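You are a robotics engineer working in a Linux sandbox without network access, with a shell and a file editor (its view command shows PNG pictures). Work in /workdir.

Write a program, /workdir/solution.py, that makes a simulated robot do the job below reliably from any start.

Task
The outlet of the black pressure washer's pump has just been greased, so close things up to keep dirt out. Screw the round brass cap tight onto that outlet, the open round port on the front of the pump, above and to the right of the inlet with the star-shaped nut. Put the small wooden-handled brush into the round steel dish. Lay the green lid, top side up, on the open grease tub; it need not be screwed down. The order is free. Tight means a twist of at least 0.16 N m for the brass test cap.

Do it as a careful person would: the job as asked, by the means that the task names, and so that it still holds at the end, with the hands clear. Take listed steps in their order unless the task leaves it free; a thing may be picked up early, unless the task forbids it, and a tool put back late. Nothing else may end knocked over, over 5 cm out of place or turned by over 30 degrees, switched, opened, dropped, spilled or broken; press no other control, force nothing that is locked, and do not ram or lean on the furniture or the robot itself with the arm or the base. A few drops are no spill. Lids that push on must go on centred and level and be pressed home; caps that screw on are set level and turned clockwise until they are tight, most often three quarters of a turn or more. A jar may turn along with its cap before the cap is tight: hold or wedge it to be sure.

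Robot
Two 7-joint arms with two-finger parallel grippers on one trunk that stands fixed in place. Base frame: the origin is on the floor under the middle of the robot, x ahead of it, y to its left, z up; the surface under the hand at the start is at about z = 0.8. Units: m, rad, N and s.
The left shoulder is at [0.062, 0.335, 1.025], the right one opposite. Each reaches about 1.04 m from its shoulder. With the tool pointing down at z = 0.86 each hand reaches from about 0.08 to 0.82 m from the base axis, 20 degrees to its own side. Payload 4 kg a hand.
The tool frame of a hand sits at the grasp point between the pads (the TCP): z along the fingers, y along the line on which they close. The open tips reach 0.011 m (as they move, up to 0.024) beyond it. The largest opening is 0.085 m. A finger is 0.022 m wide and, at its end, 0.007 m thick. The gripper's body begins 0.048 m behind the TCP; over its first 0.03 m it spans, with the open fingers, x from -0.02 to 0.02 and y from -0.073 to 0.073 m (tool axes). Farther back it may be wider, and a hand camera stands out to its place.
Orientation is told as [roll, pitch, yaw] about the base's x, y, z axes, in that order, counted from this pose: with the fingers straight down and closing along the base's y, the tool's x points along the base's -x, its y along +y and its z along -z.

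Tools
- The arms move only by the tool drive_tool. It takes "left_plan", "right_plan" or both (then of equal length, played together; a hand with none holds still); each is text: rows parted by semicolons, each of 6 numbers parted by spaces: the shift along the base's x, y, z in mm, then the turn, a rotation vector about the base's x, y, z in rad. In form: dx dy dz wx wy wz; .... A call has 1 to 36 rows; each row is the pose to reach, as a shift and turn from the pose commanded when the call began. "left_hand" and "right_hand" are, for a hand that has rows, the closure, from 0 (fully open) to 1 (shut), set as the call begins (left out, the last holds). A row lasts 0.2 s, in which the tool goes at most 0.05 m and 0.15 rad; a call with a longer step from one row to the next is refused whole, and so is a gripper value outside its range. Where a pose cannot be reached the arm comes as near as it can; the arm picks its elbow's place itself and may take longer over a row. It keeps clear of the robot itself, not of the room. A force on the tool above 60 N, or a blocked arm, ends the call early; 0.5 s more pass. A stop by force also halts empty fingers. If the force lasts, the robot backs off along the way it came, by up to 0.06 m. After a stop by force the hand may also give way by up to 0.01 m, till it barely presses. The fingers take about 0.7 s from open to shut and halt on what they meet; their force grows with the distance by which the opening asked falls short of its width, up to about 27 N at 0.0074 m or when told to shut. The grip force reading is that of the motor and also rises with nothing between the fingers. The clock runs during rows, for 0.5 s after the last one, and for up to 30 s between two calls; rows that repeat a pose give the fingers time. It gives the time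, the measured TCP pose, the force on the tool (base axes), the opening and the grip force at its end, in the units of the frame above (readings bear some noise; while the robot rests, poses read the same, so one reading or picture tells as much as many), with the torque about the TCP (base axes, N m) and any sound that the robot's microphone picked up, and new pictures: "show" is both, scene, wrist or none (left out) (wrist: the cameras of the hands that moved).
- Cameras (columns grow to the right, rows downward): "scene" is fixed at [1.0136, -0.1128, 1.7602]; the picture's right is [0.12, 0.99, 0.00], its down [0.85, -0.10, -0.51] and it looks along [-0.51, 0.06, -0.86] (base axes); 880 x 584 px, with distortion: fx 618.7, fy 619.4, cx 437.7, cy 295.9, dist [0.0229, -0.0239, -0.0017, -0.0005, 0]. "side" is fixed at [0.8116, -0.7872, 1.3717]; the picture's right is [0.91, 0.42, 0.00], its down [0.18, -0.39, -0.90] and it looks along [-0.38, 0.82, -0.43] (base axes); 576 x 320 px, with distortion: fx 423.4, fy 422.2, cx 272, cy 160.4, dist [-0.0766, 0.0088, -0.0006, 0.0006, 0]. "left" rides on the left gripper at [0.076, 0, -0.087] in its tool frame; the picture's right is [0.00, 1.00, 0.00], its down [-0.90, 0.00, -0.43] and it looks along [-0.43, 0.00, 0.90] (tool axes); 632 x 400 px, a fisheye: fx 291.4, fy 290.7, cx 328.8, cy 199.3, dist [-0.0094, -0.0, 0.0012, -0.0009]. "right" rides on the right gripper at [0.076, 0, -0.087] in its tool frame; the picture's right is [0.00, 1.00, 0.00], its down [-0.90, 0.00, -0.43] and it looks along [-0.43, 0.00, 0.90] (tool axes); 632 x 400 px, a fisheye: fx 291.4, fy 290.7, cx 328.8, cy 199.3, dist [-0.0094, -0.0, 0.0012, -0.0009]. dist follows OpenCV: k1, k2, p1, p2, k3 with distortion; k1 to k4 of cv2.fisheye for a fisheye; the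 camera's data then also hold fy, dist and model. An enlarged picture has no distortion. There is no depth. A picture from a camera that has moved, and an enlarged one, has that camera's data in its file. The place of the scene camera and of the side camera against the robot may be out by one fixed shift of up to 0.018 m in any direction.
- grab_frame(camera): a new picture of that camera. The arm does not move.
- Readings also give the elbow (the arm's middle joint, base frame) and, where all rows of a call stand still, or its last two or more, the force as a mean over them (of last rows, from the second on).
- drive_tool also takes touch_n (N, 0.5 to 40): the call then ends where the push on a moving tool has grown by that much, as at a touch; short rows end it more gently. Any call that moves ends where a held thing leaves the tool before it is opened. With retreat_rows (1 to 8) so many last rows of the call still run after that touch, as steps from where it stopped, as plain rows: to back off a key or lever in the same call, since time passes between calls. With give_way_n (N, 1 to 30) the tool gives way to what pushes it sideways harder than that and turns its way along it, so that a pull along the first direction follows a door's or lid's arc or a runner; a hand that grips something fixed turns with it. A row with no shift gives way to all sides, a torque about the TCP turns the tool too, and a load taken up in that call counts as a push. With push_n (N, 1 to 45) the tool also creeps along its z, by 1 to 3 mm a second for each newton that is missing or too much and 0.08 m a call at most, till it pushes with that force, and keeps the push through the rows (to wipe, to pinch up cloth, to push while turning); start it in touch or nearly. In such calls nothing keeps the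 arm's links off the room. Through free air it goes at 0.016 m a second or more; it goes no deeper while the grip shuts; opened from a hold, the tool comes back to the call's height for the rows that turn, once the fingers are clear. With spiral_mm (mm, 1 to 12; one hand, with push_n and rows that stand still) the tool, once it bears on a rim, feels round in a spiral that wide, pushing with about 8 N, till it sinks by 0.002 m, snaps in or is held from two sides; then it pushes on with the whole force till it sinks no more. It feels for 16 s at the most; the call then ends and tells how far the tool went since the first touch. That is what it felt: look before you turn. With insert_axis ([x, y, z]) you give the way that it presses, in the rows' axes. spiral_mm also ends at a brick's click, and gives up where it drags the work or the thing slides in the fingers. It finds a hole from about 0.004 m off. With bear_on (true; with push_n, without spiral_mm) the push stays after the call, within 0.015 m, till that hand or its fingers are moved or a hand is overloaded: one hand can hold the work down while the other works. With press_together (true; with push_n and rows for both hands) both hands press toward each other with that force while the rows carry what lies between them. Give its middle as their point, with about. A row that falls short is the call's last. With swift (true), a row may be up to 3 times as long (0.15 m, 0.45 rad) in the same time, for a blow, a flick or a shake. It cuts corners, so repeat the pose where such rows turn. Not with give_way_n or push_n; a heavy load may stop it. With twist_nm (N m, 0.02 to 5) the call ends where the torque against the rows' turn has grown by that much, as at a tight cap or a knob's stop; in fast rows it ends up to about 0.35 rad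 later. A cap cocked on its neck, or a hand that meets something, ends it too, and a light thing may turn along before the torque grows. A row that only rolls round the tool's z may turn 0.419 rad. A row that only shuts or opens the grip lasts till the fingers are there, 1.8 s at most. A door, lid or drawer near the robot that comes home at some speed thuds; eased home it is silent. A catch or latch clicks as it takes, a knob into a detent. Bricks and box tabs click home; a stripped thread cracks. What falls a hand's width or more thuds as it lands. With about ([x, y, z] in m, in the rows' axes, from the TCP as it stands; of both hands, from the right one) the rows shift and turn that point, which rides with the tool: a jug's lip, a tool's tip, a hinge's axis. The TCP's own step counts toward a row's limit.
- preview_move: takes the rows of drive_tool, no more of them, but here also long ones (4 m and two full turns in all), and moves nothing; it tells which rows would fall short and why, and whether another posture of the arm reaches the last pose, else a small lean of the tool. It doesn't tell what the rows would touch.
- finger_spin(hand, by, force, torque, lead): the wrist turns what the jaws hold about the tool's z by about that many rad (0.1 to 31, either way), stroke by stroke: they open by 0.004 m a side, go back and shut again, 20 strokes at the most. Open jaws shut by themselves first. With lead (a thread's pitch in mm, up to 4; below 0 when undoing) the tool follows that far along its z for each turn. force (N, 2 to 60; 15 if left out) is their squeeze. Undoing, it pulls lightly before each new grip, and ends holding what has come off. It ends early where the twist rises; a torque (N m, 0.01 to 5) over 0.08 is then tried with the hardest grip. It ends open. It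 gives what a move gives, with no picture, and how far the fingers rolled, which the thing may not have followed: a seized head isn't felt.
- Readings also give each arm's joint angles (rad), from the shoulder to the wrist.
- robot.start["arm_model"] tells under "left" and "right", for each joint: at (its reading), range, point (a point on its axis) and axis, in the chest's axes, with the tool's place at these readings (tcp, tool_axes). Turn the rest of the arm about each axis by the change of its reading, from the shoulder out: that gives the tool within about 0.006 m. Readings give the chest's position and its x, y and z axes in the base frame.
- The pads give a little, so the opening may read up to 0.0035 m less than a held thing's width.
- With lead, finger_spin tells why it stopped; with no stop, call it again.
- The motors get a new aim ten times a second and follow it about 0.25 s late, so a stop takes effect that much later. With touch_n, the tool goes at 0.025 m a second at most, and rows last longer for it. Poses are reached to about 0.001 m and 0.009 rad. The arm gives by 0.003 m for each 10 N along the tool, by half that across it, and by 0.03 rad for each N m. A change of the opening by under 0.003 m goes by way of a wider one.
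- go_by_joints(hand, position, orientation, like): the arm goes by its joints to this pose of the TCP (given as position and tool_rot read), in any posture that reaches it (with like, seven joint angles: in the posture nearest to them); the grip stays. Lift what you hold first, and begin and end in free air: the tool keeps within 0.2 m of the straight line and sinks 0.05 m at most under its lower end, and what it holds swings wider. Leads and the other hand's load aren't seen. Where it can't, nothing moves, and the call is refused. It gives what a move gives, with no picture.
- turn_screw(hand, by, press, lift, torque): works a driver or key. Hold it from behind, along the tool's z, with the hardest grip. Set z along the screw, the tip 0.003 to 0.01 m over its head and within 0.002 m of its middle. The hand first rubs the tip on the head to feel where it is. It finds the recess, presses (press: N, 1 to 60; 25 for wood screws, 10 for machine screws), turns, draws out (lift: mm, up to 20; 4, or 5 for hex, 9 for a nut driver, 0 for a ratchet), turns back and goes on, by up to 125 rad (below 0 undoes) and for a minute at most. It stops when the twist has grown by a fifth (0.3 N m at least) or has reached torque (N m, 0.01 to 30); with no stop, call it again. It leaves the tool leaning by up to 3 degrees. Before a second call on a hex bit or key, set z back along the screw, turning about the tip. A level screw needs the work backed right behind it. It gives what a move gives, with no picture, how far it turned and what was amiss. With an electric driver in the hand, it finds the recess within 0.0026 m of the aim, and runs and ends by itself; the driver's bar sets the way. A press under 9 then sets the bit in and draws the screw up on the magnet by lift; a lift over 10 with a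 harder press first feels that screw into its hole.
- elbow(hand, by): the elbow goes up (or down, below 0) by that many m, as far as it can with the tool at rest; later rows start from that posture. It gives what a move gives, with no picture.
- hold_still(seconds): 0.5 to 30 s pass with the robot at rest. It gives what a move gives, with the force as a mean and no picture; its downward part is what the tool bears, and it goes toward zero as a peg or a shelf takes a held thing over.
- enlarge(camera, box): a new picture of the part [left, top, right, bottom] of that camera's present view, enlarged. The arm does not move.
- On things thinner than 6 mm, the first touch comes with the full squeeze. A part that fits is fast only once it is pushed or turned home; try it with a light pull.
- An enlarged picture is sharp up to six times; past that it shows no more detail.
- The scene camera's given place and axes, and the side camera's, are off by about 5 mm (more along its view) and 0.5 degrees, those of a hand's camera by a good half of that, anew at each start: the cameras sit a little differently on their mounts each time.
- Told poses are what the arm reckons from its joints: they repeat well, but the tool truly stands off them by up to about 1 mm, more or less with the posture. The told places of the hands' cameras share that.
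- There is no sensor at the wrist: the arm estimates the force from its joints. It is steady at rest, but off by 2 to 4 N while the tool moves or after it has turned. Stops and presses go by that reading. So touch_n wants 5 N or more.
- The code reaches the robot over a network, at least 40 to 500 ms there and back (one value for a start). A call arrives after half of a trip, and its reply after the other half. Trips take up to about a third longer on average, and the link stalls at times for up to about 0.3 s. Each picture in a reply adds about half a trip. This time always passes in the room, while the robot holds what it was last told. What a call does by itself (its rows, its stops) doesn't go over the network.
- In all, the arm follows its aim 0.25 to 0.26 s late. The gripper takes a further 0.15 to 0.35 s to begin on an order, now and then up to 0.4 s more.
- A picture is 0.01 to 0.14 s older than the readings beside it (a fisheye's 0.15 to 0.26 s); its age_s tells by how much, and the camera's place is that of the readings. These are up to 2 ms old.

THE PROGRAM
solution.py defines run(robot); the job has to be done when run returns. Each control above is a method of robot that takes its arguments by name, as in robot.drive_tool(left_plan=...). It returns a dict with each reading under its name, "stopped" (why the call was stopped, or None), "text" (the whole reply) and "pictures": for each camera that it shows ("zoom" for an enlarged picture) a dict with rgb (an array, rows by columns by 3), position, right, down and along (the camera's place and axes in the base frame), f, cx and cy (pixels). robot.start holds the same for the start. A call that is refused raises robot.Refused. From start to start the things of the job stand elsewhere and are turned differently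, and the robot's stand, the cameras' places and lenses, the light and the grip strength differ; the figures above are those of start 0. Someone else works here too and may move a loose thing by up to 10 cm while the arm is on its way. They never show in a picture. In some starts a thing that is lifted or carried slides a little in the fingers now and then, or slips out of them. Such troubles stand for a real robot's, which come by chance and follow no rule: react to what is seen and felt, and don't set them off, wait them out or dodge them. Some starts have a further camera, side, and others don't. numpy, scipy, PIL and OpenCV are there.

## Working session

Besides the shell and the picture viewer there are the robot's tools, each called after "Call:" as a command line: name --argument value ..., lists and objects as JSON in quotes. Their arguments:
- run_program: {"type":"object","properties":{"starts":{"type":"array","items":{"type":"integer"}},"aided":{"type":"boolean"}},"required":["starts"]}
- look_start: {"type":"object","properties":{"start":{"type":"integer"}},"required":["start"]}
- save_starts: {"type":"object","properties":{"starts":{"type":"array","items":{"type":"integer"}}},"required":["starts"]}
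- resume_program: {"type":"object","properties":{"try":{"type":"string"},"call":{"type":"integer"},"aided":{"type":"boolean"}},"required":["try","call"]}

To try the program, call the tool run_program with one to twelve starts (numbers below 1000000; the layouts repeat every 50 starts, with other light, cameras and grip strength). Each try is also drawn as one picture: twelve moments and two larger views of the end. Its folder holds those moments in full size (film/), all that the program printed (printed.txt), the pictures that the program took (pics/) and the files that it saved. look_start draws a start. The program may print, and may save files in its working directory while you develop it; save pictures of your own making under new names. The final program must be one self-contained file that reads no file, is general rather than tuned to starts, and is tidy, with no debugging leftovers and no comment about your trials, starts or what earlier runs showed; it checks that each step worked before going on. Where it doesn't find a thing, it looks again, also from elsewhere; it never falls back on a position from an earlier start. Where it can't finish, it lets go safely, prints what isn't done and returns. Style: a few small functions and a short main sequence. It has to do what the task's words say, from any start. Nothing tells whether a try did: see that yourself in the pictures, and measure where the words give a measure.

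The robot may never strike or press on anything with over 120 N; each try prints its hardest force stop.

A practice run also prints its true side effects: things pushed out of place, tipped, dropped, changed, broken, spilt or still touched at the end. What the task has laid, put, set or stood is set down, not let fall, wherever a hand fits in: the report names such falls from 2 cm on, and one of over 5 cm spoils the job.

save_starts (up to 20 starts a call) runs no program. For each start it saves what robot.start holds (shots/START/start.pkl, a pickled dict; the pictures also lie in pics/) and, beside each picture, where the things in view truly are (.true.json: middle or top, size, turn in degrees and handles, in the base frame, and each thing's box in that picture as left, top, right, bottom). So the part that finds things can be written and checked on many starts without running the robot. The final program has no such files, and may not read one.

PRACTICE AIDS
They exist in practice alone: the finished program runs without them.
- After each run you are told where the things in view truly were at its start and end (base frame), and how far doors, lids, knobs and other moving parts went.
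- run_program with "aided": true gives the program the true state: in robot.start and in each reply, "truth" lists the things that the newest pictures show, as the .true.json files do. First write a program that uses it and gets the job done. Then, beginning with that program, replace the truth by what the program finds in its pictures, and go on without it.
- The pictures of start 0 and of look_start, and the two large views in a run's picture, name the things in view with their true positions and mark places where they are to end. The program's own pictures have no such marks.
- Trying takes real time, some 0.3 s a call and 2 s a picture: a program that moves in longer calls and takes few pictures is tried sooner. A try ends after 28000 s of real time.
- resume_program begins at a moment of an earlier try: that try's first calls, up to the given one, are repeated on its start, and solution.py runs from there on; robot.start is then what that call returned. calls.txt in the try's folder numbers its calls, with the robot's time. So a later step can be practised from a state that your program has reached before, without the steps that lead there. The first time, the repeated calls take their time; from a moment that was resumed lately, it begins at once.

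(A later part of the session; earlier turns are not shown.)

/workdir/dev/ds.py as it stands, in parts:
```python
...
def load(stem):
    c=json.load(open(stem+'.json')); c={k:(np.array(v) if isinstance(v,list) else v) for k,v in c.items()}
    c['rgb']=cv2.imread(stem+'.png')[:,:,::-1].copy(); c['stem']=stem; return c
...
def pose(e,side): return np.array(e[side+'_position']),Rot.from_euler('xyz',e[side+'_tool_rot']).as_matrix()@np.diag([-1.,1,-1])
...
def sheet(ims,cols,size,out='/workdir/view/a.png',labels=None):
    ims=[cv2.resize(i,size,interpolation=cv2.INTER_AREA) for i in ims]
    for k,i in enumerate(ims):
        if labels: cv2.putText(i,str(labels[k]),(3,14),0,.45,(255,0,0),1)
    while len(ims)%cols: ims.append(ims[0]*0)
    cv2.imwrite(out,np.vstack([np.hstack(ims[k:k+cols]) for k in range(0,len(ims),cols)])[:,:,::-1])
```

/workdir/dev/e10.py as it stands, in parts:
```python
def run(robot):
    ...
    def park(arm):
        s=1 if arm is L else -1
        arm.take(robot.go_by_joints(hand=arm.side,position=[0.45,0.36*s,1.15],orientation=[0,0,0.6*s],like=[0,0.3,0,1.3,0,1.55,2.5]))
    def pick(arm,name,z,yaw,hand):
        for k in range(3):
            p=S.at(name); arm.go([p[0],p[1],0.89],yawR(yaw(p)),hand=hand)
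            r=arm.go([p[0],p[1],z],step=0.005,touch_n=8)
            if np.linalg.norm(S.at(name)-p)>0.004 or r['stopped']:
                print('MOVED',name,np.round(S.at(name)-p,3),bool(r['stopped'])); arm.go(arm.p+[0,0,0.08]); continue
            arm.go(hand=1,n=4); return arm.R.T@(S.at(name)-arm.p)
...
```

View /workdir/view/a.png

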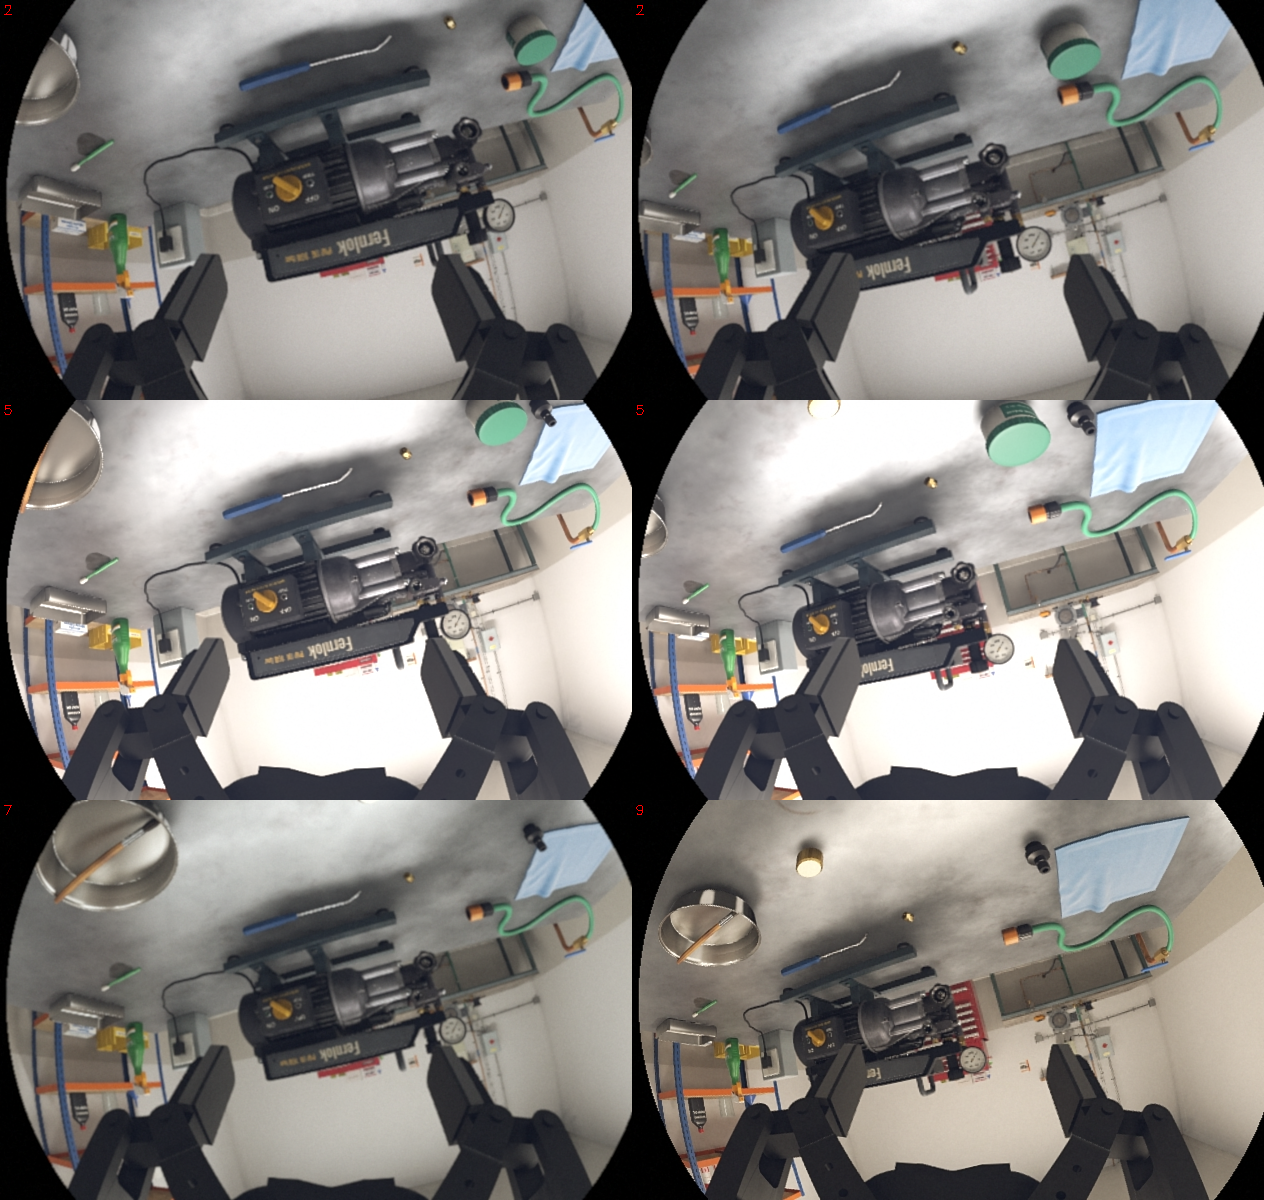

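```bash
cd /workdir; cat > dev/v2.py <<'E'
from collections import namedtuple
import cv2
import numpy as np
from scipy import ndimage
from scipy.spatial.transform import Rotation
X, Y, Z = np.eye(3)
BENCH = 0.80
Pose = namedtuple("Pose", "centre axis score")

def unit(v):
    return v / (np.linalg.norm(v, axis=-1, keepdims=True) + 1e-12)

def project(pic, points):
    view = np.array([pic["right"], pic["down"], pic["along"]])
    x, y, z = np.moveaxis((points - pic["position"]) @ view.T, -1, 0)
    k = pic.get("dist", np.zeros(5))
    r = np.hypot(x, y) + 1e-9
    if pic.get("model") == "fisheye":
        t = np.arctan2(r, z)
        scale = t * np.polyval([*k[::-1], 1], t * t) / r
    else:
        t = r / np.maximum(z, 1e-3)
        scale = t * np.polyval([k[1], k[0], 1], np.minimum(t * t, 1)) / r
    return np.stack([pic["f"] * x * scale + pic["cx"], pic.get("fy", pic["f"]) * y * scale + pic["cy"]], -1)

def lookup(image, pixels):
    return cv2.remap(image, pixels.astype(np.float32), None, cv2.INTER_LINEAR)

def edges(rgb):
    gy, gx = np.gradient(cv2.GaussianBlur(np.sqrt(rgb + 10), (0, 0), 1.0), axis=(0, 1))
    power = (gx * gx + gy * gy).sum(-1)
    field = np.dstack([(gx * gx - gy * gy).sum(-1), (2 * gx * gy).sum(-1)])
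    return field / (power + 8 * np.median(power) + 0.003)[..., None]

def white_point(rgb):
    rgb = rgb.reshape(-1, 3).astype(np.float32)
    grey = rgb[(rgb.min(1) > 40) & (rgb.max(1) < 250) & (rgb.max(1) < 1.3 * rgb.min(1))]
    return np.median(grey / grey.mean(1, keepdims=True), 0)

def coloured(rgb, colour):
    r, g, b = np.moveaxis(cv2.GaussianBlur(rgb, (0, 0), 0.8), -1, 0)
    green, warm = np.minimum(g - r, 2.5 * (g - b)) / (g + 20), (r - b) / (r + b + 20)
    masks = dict(green=green > 0.06, brass=(warm > 0.12) & (g > 0.7 * r), wood=(warm > 0.14) & (g < 0.8 * r),
                 pale=(green < 0.06) & (abs(warm) < 0.15) & (g > 60), grey=abs(warm) < 0.2)
    return masks[colour].astype(np.float32)

def arc(radius, height, span=np.pi):
    t = np.linspace(-span, span, 32)
    return np.c_[radius * np.cos(t), radius * np.sin(t), np.full(32, height)]

def line(side, start, end):
    return np.linspace([0, side, start], [0, side, end], 32)

Shape = namedtuple("Shape", "size colour body outline")
SHAPES = dict(
    lid=Shape(0.035, "green", arc(0.028, 0), [arc(0.035, 0)]),
    tub=Shape(0.033, "pale", arc(0.025, 0), [arc(0.033, 0), arc(0.0312, 0)]),
    dish=Shape(0.075, "grey", arc(0.05, -0.028), [arc(0.075, 0), arc(0.064, -0.028)]),
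    cap=Shape(0.015, "brass", arc(0.015, 0, 1.1), [arc(0.0133, 0.0095), arc(0.015, 0.0078, 1.5), arc(0.015, -0.0078, 1.3)]),
    gauge=Shape(0.025, "pale", arc(0.012, 0), [arc(0.025, 0)]),
    outlet=Shape(0.011, "grey", arc(0.01, 0), [arc(0.0086, 0), arc(0.0109, 0)]),
)

def frames(pic, centres, axes):
    side = unit(np.cross(axes, pic["position"] - centres))
    return np.stack([np.cross(side, axes), side, axes], -2)

def agreement(pic, shape, centres, axes, blur):
    """How well a picture shows the shape's outline and colour at each of the poses."""
    points = np.concatenate([shape.body, *shape.outline])
    pixels = project(pic, centres[:, None] + points @ frames(pic, centres, axes))
    body, outline = pixels[:, :32], pixels[:, 32:]
    dx, dy = unit(np.gradient(outline.reshape(-1, 32, 2), axis=1)).reshape(len(centres), -1, 2).transpose(2, 0, 1)
    sigma = max(0.6, blur * pic["f"] / np.linalg.norm(centres.mean(0) - pic["position"]))
    field = lookup(cv2.GaussianBlur(pic["edges"], (0, 0), sigma), outline)
    along = (field[..., 0] * (dy * dy - dx * dx) - field[..., 1] * 2 * dx * dy).mean(1)
    return along * (0.2 + 0.8 * lookup(pic["mask"], body).mean(1))

def fit(pictures, name, centre, axis, reach, tilt=0.0, n=12000):
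    shape, rng = SHAPES[name], np.random.default_rng(0)
    pictures = [dict(pic, edges=edges(pic["rgb"]), mask=coloured(pic["rgb"], shape.colour)) for pic in pictures]
    limit = np.r_[np.broadcast_to(reach, 3), tilt, tilt, tilt]
    tries = rng.uniform(-limit, limit, (n, 6))
    for blur in np.geomspace(shape.size / 10, shape.size / 300, 24):
        centres, axes = centre + tries[:, :3], Rotation.from_rotvec(np.cross(axis, tries[:, 3:])).apply(axis)
        scores = np.mean([agreement(pic, shape, centres, axes, blur) for pic in pictures], 0)
        best = tries[np.argsort(scores)[-50:]]
        a, b, c = rng.choice(best, (3, 600))
        jitter = rng.normal(0, blur / 2, a.shape) / [1, 1, 1, shape.size, shape.size, shape.size]
        tries = np.r_[best, np.clip(a + 0.5 * (b - c) + jitter, -limit, limit)]
    i = scores.argmax()
    return Pose(centres[i], axes[i], scores[i])
E
cat > dev/t2.py <<'E'
import sys,time; sys.path.insert(0,'/workdir/dev')
from v2 import *; from ds import *
import functools
@functools.lru_cache(None)
def white(run,side): return white_point(load(f'{run}/pics/000_{side}')['rgb'])
def get(s,side):
    c=load(s[2]); w=white(s[2].split('/pics')[0],side); c['raw']=c['rgb']; c['rgb']=np.minimum(c['rgb']/w,255/w.max()).astype(np.float32); return c
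def draw(c,name,p):
    im=c['raw'].copy(); sh=SHAPES[name]; F=frames(c,p.centre[None],p.axis[None])[0]
    for o in sh.outline:
        for u,v in project(c,p.centre+o@F): cv2.circle(im,(int(round(u*8)),int(round(v*8))),16,(255,0,0),-1,shift=3)
    return im
def profile(c,p,radii,heights,span=np.pi):
    E=edges(c['rgb']); cc=dict(c,edges=E,mask=np.ones(E.shape[:2],np.float32))
    return np.array([[agreement(cc,Shape(0,0,arc(r,h),[arc(r,h,span)]),p.centre[None],p.axis[None],0)[0] for r in radii] for h in heights])
TOP=dict(lid=0.0055,tub=0.02,dish=0.021,cap=0)
E
cat > dev/t3.py <<'E'
from t2 import *
ims=[]
for name,tags,side,reach,tilt in (('lid',['lid-hover','lid-down','lid-done','lid-fallen'],'left',0.03,1.0),('tub',['tub-hover'],'left',0.02,0),('dish',['dish-hover'],'right',0.02,0),('cap',['cap-hover','cap-down'],'right',0.012,0)):
  for tag in tags:
    errs=[];sc=[];tl=[];t=time.time()
    for s in pick('runs/01[23]*',[tag],['zoom']):
        c=get(s,side); P=np.array(s[3][name]['centre'])+Z*TOP[name]; tp,R=pose(s[4],side)
        if np.linalg.norm((tp-P)[:2])>0.04: continue
        p=fit([c],name,P+[0.004,-0.003,0],Z,reach,tilt); errs.append((p.centre-P)@R*1000); sc.append(p.score); tl.append(np.degrees(np.arccos(min(1,p.axis[2])))-s[3][name]['tilt']*(name=='lid'))
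        if len(errs)<=3: ims.append(draw(c,name,p))
    print(tag,'t%.1f'%((time.time()-t)/len(errs)),'mean',np.mean(errs,0).round(1),'sd',np.std(errs,0).round(1),'score',np.round([min(sc),np.mean(sc)],2),'tilt',np.round(tl,1).tolist())
sheet(ims,6,(260,260))
E
time python3 dev/t3.py
```

```text
lid-hover t0.5 mean [ 6.2  0.9 -0.2] sd [2.3 2.1 2.6] score [0.81 0.93] tilt [43.3, 43.3, 44.0, 47.7, 47.0, 45.9, 46.8, 44.4, 44.9, 44.3, 46.1, 44.8, 45.8, 46.4, 45.6, 45.1, 46.8, 46.1, 44.1]
lid-down t0.4 mean [ 1.7  0.7 -1. ] sd [2.  2.  2.8] score [0.79 0.88] tilt [0.9, 0.1, 1.2, 0.4, 0.4, 0.4, 0.3, 0.8, 0.6]
lid-done t0.4 mean [6.7 0.  0.6] sd [2.2 2.3 2.9] score [0.89 0.94] tilt [46.7, 50.0, 46.6, 47.7, 47.4, 46.1, 47.6, 46.9]
lid-fallen t0.5 mean [-0.3  2.4  1. ] sd [1.7 3.  4.3] score [0.85 0.91] tilt [-1.0, -0.7, -0.3, 11.6, -0.6, -0.4, -0.7, -0.5, -0.4, -1.1]
tub-hover t0.6 mean [ 2.1 -0.4 14. ] sd [2.3 2.7 8.2] score [0.28 0.38] tilt [0.0, 0.0, 0.0, 0.0, 0.0, 0.0, 0.0, 0.0]
dish-hover t0.7 mean [-1.5  0.1  1.4] sd [3.4 2.2 5.1] score [0.54 0.6 ] tilt [0.0, 0.0, 0.0, 0.0, 0.0, 0.0, 0.0, 0.0, 0.0]
cap-hover t0.7 mean [-2.3  0.1  1.4] sd [3.9 2.  6.3] score [0.32 0.41] tilt [0.0, 0.0, 0.0, 0.0, 0.0, 0.0, 0.0, 0.0, 0.0, 0.0, 0.0, 0.0, 0.0, 0.0, 0.0, 0.0]
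cap-down t0.6 mean [-2.3 -0.2 -0. ] sd [5.2 1.6 6.4] score [0.36 0.39] tilt [0.0, 0.0, 0.0, 0.0, 0.0, 0.0, 0.0, 0.0]
real	0m49.308s
user	0m46.941s
sys	0m3.005s
```

View /workdir/view/a.png

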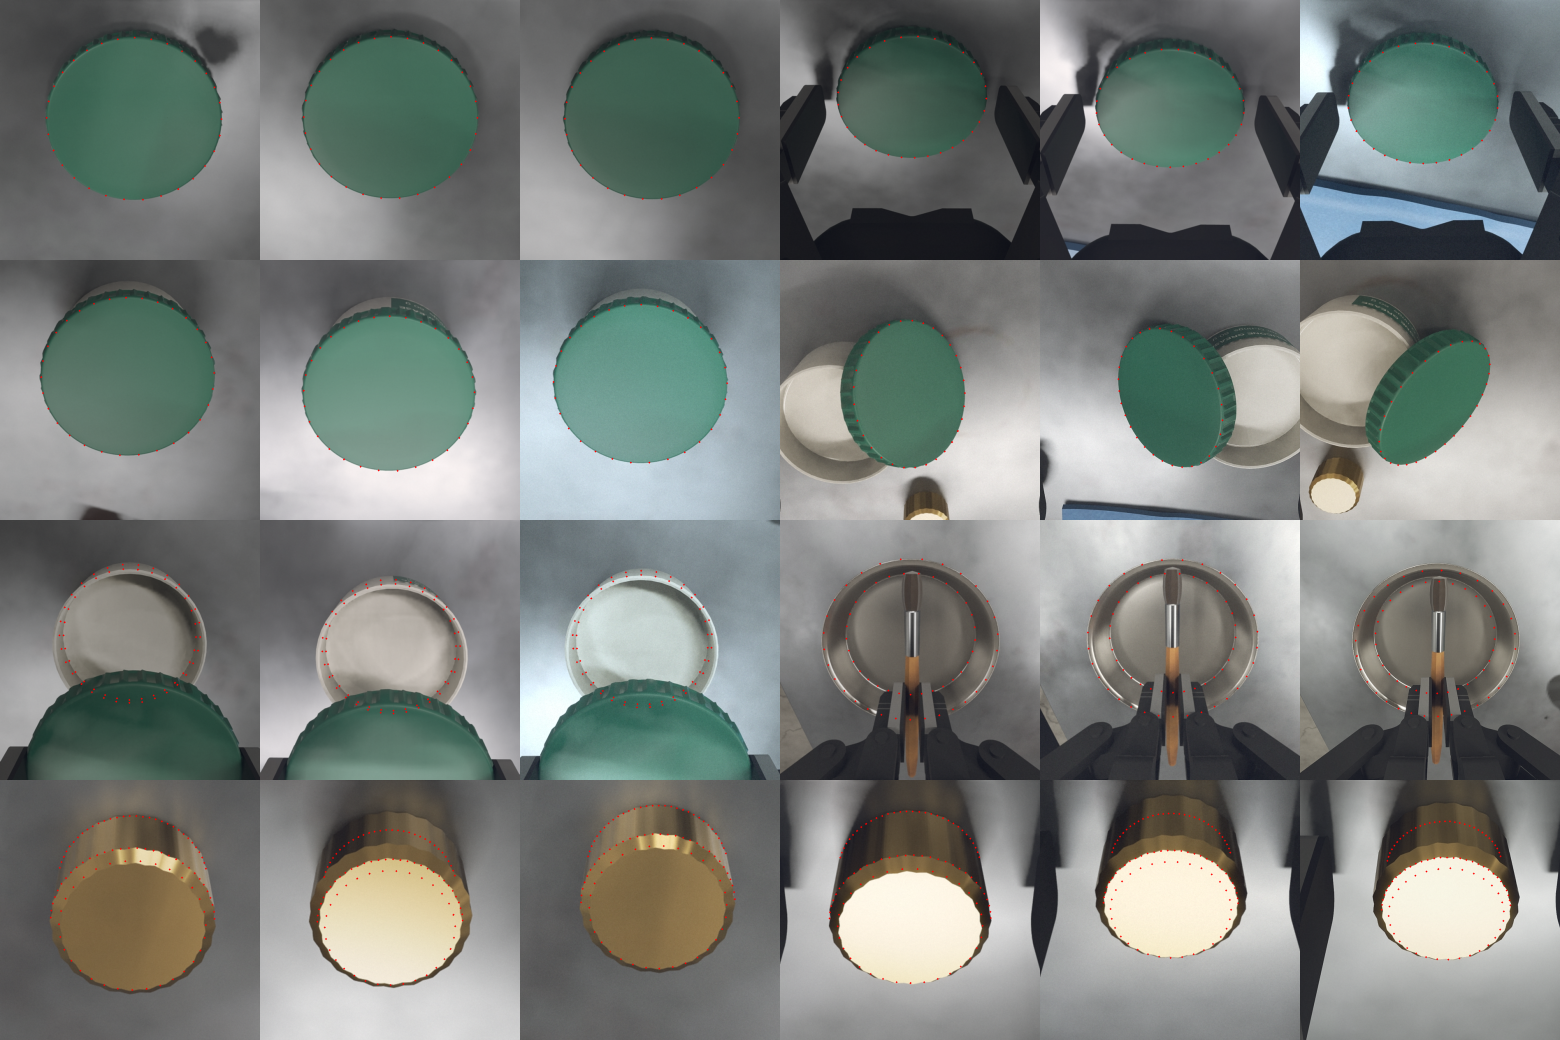

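```bash
cd /workdir; ls; ls dev; wc -l dev/*.py; cat dev/base.py dev/cam.py dev/data.py dev/v1.py dev/t1.py
```

```text
dev
pics
runs
shots
solution.py
start0
view
ba1.py
base.py
cam.py
capang.py
data.py
ds.py
e1.py
e10.py
e2.py
e3.py
e4.py
e5.py
e6.py
e7.py
e8.py
e9.py
lg.py
sheet.py
spy.py
t1.py
t2.py
t3.py
v1.py
v2.py
zs.py
   33 dev/ba1.py
   33 dev/base.py
   35 dev/cam.py
   16 dev/capang.py
   10 dev/data.py
   28 dev/ds.py
   17 dev/e1.py
   56 dev/e10.py
   25 dev/e2.py
   22 dev/e3.py
   20 dev/e4.py
   14 dev/e5.py
   21 dev/e6.py
   32 dev/e7.py
   99 dev/e8.py
   65 dev/e9.py
   10 dev/lg.py
   12 dev/sheet.py
   25 dev/spy.py
   19 dev/t1.py
   16 dev/t2.py
   12 dev/t3.py
   56 dev/v1.py
   92 dev/v2.py
    6 dev/zs.py
  774 total
import numpy as np, cv2, pickle
from scipy.spatial.transform import Rotation as Rot
DOWN = np.diag([-1.0, 1.0, -1.0])
def rv(v): return Rot.from_rotvec(v).as_matrix()
def rz(a): return rv([0,0,a])
def ry(a): return rv([0,a,0])
def rx(a): return rv([a,0,0])
class Arm:
    def __init__(s, robot, side):
        s.robot=robot; s.side=side; s.take(robot.start)
    def take(s,r):
        s.r=r; s.p=np.array(r[s.side+'_position']); s.R=Rot.from_euler('xyz',r[s.side+'_tool_rot']).as_matrix()@DOWN
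        return r
    def rows(s,p,R,step=0.04,turn=0.13,n=1):
        d=np.array(p)-s.p; w=Rot.from_matrix(R@s.R.T).as_rotvec()
        n=int(max(n,np.ceil(np.linalg.norm(d)/step),np.ceil(np.linalg.norm(w)/turn)))
        return '; '.join(' '.join(f'{v:.4f}' for v in (*(d*1000*k/n),*(w*k/n))) for k in range(1,n+1))
    def go(s,p=None,R=None,hand=None,step=0.04,turn=0.13,n=1,**kw):
        p=s.p if p is None else p; R=s.R if R is None else R
        kw[s.side+'_plan']=s.rows(p,R,step,turn,n)
        if hand is not None: kw[s.side+'_hand']=hand
        r=s.take(s.robot.drive_tool(**kw))
        s.log('go',r,np.round(np.array(p)-s.p,4),np.round(Rot.from_matrix(R@s.R.T).as_rotvec(),3))
        return r
    def log(s,what,r,*a):
        k=s.side
        print(what,k,'t',r['time_s'],'p',r[k+'_position'],'rot',r[k+'_tool_rot'],'F',r[k+'_wrist_force'],'M',r[k+'_moment'],'w',r[k+'_gripper_width'],'g',r[k+'_grip_force'],'q',r[k+'_joint angles'],'el',r[k+'_elbow'],'stop',r['stopped'],*a)
def truth(r):
    t=r['truth']
    return t
def tr(r,name):
    for t in r.get('truth',[]):
        if t['name']==name: return t
import numpy as np, cv2, json
def axes(c): return np.array([c['right'],c['down'],c['along']],float)
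def project(c,P):
    q=(np.asarray(P,float)-c['position'])@axes(c).T
    x,y,z=q[...,0],q[...,1],q[...,2]
    d=c.get('dist'); m=c.get('model')
    if m=='fisheye':
        r=np.hypot(x,y)+1e-12; t=np.arctan2(r,z); t2=t*t
        s=t*(1+t2*(d[0]+t2*(d[1]+t2*(d[2]+t2*d[3]))))/r
        u,v=x*s,y*s
    else:
        u,v=x/z,y/z
        if d is not None:
            r2=u*u+v*v; k=1+r2*(d[0]+r2*(d[1]+r2*d[4]))
            u,v=u*k+2*d[2]*u*v+d[3]*(r2+2*u*u), v*k+d[2]*(r2+2*v*v)+2*d[3]*u*v
    return np.stack([c['f']*u+c['cx'],c.get('fy',c['f'])*v+c['cy']],-1)
def ray(c,uv):
    uv=np.asarray(uv,float).reshape(-1,1,2)
    K=np.array([[c['f'],0,c['cx']],[0,c.get('fy',c['f']),c['cy']],[0,0,1]])
    if c.get('model')=='fisheye': n=cv2.fisheye.undistortPoints(uv,K,np.array(c['dist'],float))
    else: n=cv2.undistortPoints(uv,K,np.array(c.get('dist',np.zeros(5)),float))
    d=np.c_[n.reshape(-1,2),np.ones(len(n))]@axes(c)
    return d/np.linalg.norm(d,axis=1,keepdims=True)
def tri(obs):
    A=np.zeros((3,3)); b=np.zeros(3)
    for c,uv in obs:
        d=ray(c,uv)[0]; M=np.eye(3)-np.outer(d,d); A+=M; b+=M@c['position']
    return np.linalg.solve(A,b)
def load(stem):
    c=json.load(open(stem+'.json')); c={k:(np.array(v) if isinstance(v,list) else v) for k,v in c.items()}
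    c['rgb']=cv2.imread(stem+'.png')[:,:,::-1].copy(); return c
def rectify(c,P,U,V,half,res):
    g=np.arange(-half,half+res/2,res); a,b=np.meshgrid(g,g)
    m=project(c,np.asarray(P)+a[...,None]*np.asarray(U)+b[...,None]*np.asarray(V)).astype(np.float32)
    return cv2.remap(c['rgb'],m[...,0],m[...,1],cv2.INTER_LINEAR)
import pickle,json,glob,numpy as np
def start(i):
    s=pickle.load(open(f'/workdir/shots/{i}/start.pkl','rb')); T={}
    for f in glob.glob(f'/workdir/shots/{i}/pics/*.true.json'):
        for t in json.load(open(f))['things']: T[t['name']]=t
    g=lambda n:np.array(T[n].get('centre',T[n].get('top'))) if n in T else None
    W=g('pressure washer')
    P=dict(lid=g('lid of the grease tub'),tub=g('tub of silicone grease'),dish=g('parts dish'),brush=g('small grease brush'),cap=g('brass test cap'),washer=W,nipple=g('hose nipple for the inlet'))
    if P['cap'] is None: P['cap']=W+[-.354,.105,-.12]
    return s,P,T
import cv2, numpy as np
from scipy import ndimage, optimize
from collections import namedtuple
X,Y,Z=np.eye(3)
BENCH=0.80
def project(pic, points):
    x, y, z = np.moveaxis((points - pic["position"]) @ np.array([pic["right"], pic["down"], pic["along"]]).T, -1, 0)
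    k = pic.get("dist", np.zeros(5))
    if pic.get("model") == "fisheye":
        r = np.hypot(x, y) + 1e-9
        t = np.arctan2(r, z)
        scale = t * np.polyval([*k[::-1], 1], t * t) / r
        u, v = x * scale, y * scale
    else:
        u, v = x / np.maximum(z, 1e-3), y / np.maximum(z, 1e-3)
        r2 = u * u + v * v
        scale = np.polyval([k[1], k[0], 1], np.minimum(r2, 1))
        u, v = u * scale, v * scale
    return np.stack([pic["f"] * u + pic["cx"], pic.get("fy", pic["f"]) * v + pic["cy"]], -1)
def grid(centre,half,step,u=X,v=Y):
    a,b=np.meshgrid(*[np.arange(-round(h/step),round(h/step)+1)*step for h in np.broadcast_to(half,2)])
    return centre+a[...,None]*u+b[...,None]*v
def sample(pic,points):
    px=project(pic,points).astype(np.float32)
    im=cv2.remap(pic['rgb'].astype(np.float32),px[...,0],px[...,1],cv2.INTER_LINEAR,borderMode=cv2.BORDER_REPLICATE)
    h,w=pic['rgb'].shape[:2]
    return im,(px>=0).all(-1)&(px[...,0]<w)&(px[...,1]<h)
def edges(im):
    im=cv2.GaussianBlur(np.sqrt(im+10),(0,0),1.0)
    gy,gx=np.gradient(im,axis=(0,1))
    f=((gx+1j*gy)**2).sum(-1); p=(gx*gx+gy*gy).sum(-1)
    return f/(p+8*np.median(p)+0.003)
def ring_map(e,r):
    n=int(r+4); y,x=np.mgrid[-n:n+1,-n:n+1]
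    w=np.exp(-0.5*((np.hypot(x,y)-r)/1.0)**2); k=w*np.exp(2j*np.arctan2(y,x))/w.sum()
    return cv2.filter2D(e.real,-1,k.real)+cv2.filter2D(e.imag,-1,k.imag)
def disc_mean(m,r):
    n=int(r+1); y,x=np.mgrid[-n:n+1,-n:n+1]; k=(np.hypot(x,y)<=r).astype(np.float32)
    return cv2.filter2D(m.astype(np.float32),-1,k/k.sum())
def tints(pic,im):
    rgb=pic['rgb'][::4,::4].reshape(-1,3).astype(np.float32)
    grey=rgb[(rgb.min(1)>40)&(rgb.max(1)<250)&(rgb.max(1)<1.3*rgb.min(1))]
    wb=np.median(grey/grey.mean(1,keepdims=True),0) if len(grey)>50 else 1
    r,g,b=np.moveaxis(cv2.GaussianBlur(im,(0,0),0.8)/wb,-1,0)
    return np.minimum(g-r,2.5*(g-b))/(g+20),(r-b)/(r+b+20),g/(r+1)
def score(pic,name,pts,step):
    z,r=dict(lid=(.011,.035),tub=(.04,.0325),dish=(.042,.074),cap=(.019,.0145))[name]
    im,ok=sample(pic,pts+z*Z); ring=ring_map(edges(im),r/step).clip(0); green,warm,gr=tints(pic,im)
    if name=='lid': s=ring*disc_mean(green>0.06,0.9*r/step)
    if name=='cap': s=ring*np.clip(disc_mean((warm>0.12)&(gr>0.7),1.3*r/step)*4,0,1)
    if name=='tub':
        s=ring*disc_mean((green<0.06)&(abs(warm)<0.15),0.9*r/step)
        L=im.mean(-1); s=s*np.clip(disc_mean(L,0.9*r/step)/np.median(L[ok]) ,0,1.3)/1.3
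    if name=='dish':
        im2,_=sample(pic,pts+0.014*Z); s=(ring+ring_map(edges(im2),0.064/step).clip(0))/2
    return s*ok,ok
import sys,time; sys.path.insert(0,'dev')
from v1 import *; from data import *
step=0.002
pts=grid(np.array([0.5,0,BENCH]),(0.3,0.65),step)
for name in ('lid','tub','dish','cap'):
    out=[]; t=time.time()
    for i in range(40):
        s,P,T=start(i); tot=0; n=0.5; per=[]
        near=np.linalg.norm(pts[...,:2]-P[name][:2],axis=-1)<0.03
        for k,pic in s['pictures'].items():
            m,ok=score(pic,name,pts,step); per.append((m[near].max(),m[~near].max()))
            tot=tot+ndimage.maximum_filter(m,13)*(1); n=n+ok
        tot=tot/n
        j=np.unravel_index(ndimage.gaussian_filter(tot,2).argmax(),tot.shape)
        far=np.linalg.norm(pts[...,:2]-P[name][:2],axis=-1)>0.06
        out.append((tot[near].max()/tot[far].max(),i,tot[near].max(),tot[far].max(),np.linalg.norm(pts[j][:2]-P[name][:2]),per))
    out.sort()
    print(name,(time.time()-t)/40,'maxerr',max(o[4] for o in out))
    for o in out[:5]: print('  %.2f start %d true %.2f false %.2f err %.3f'%o[:5],np.round(o[5],2).tolist())
```

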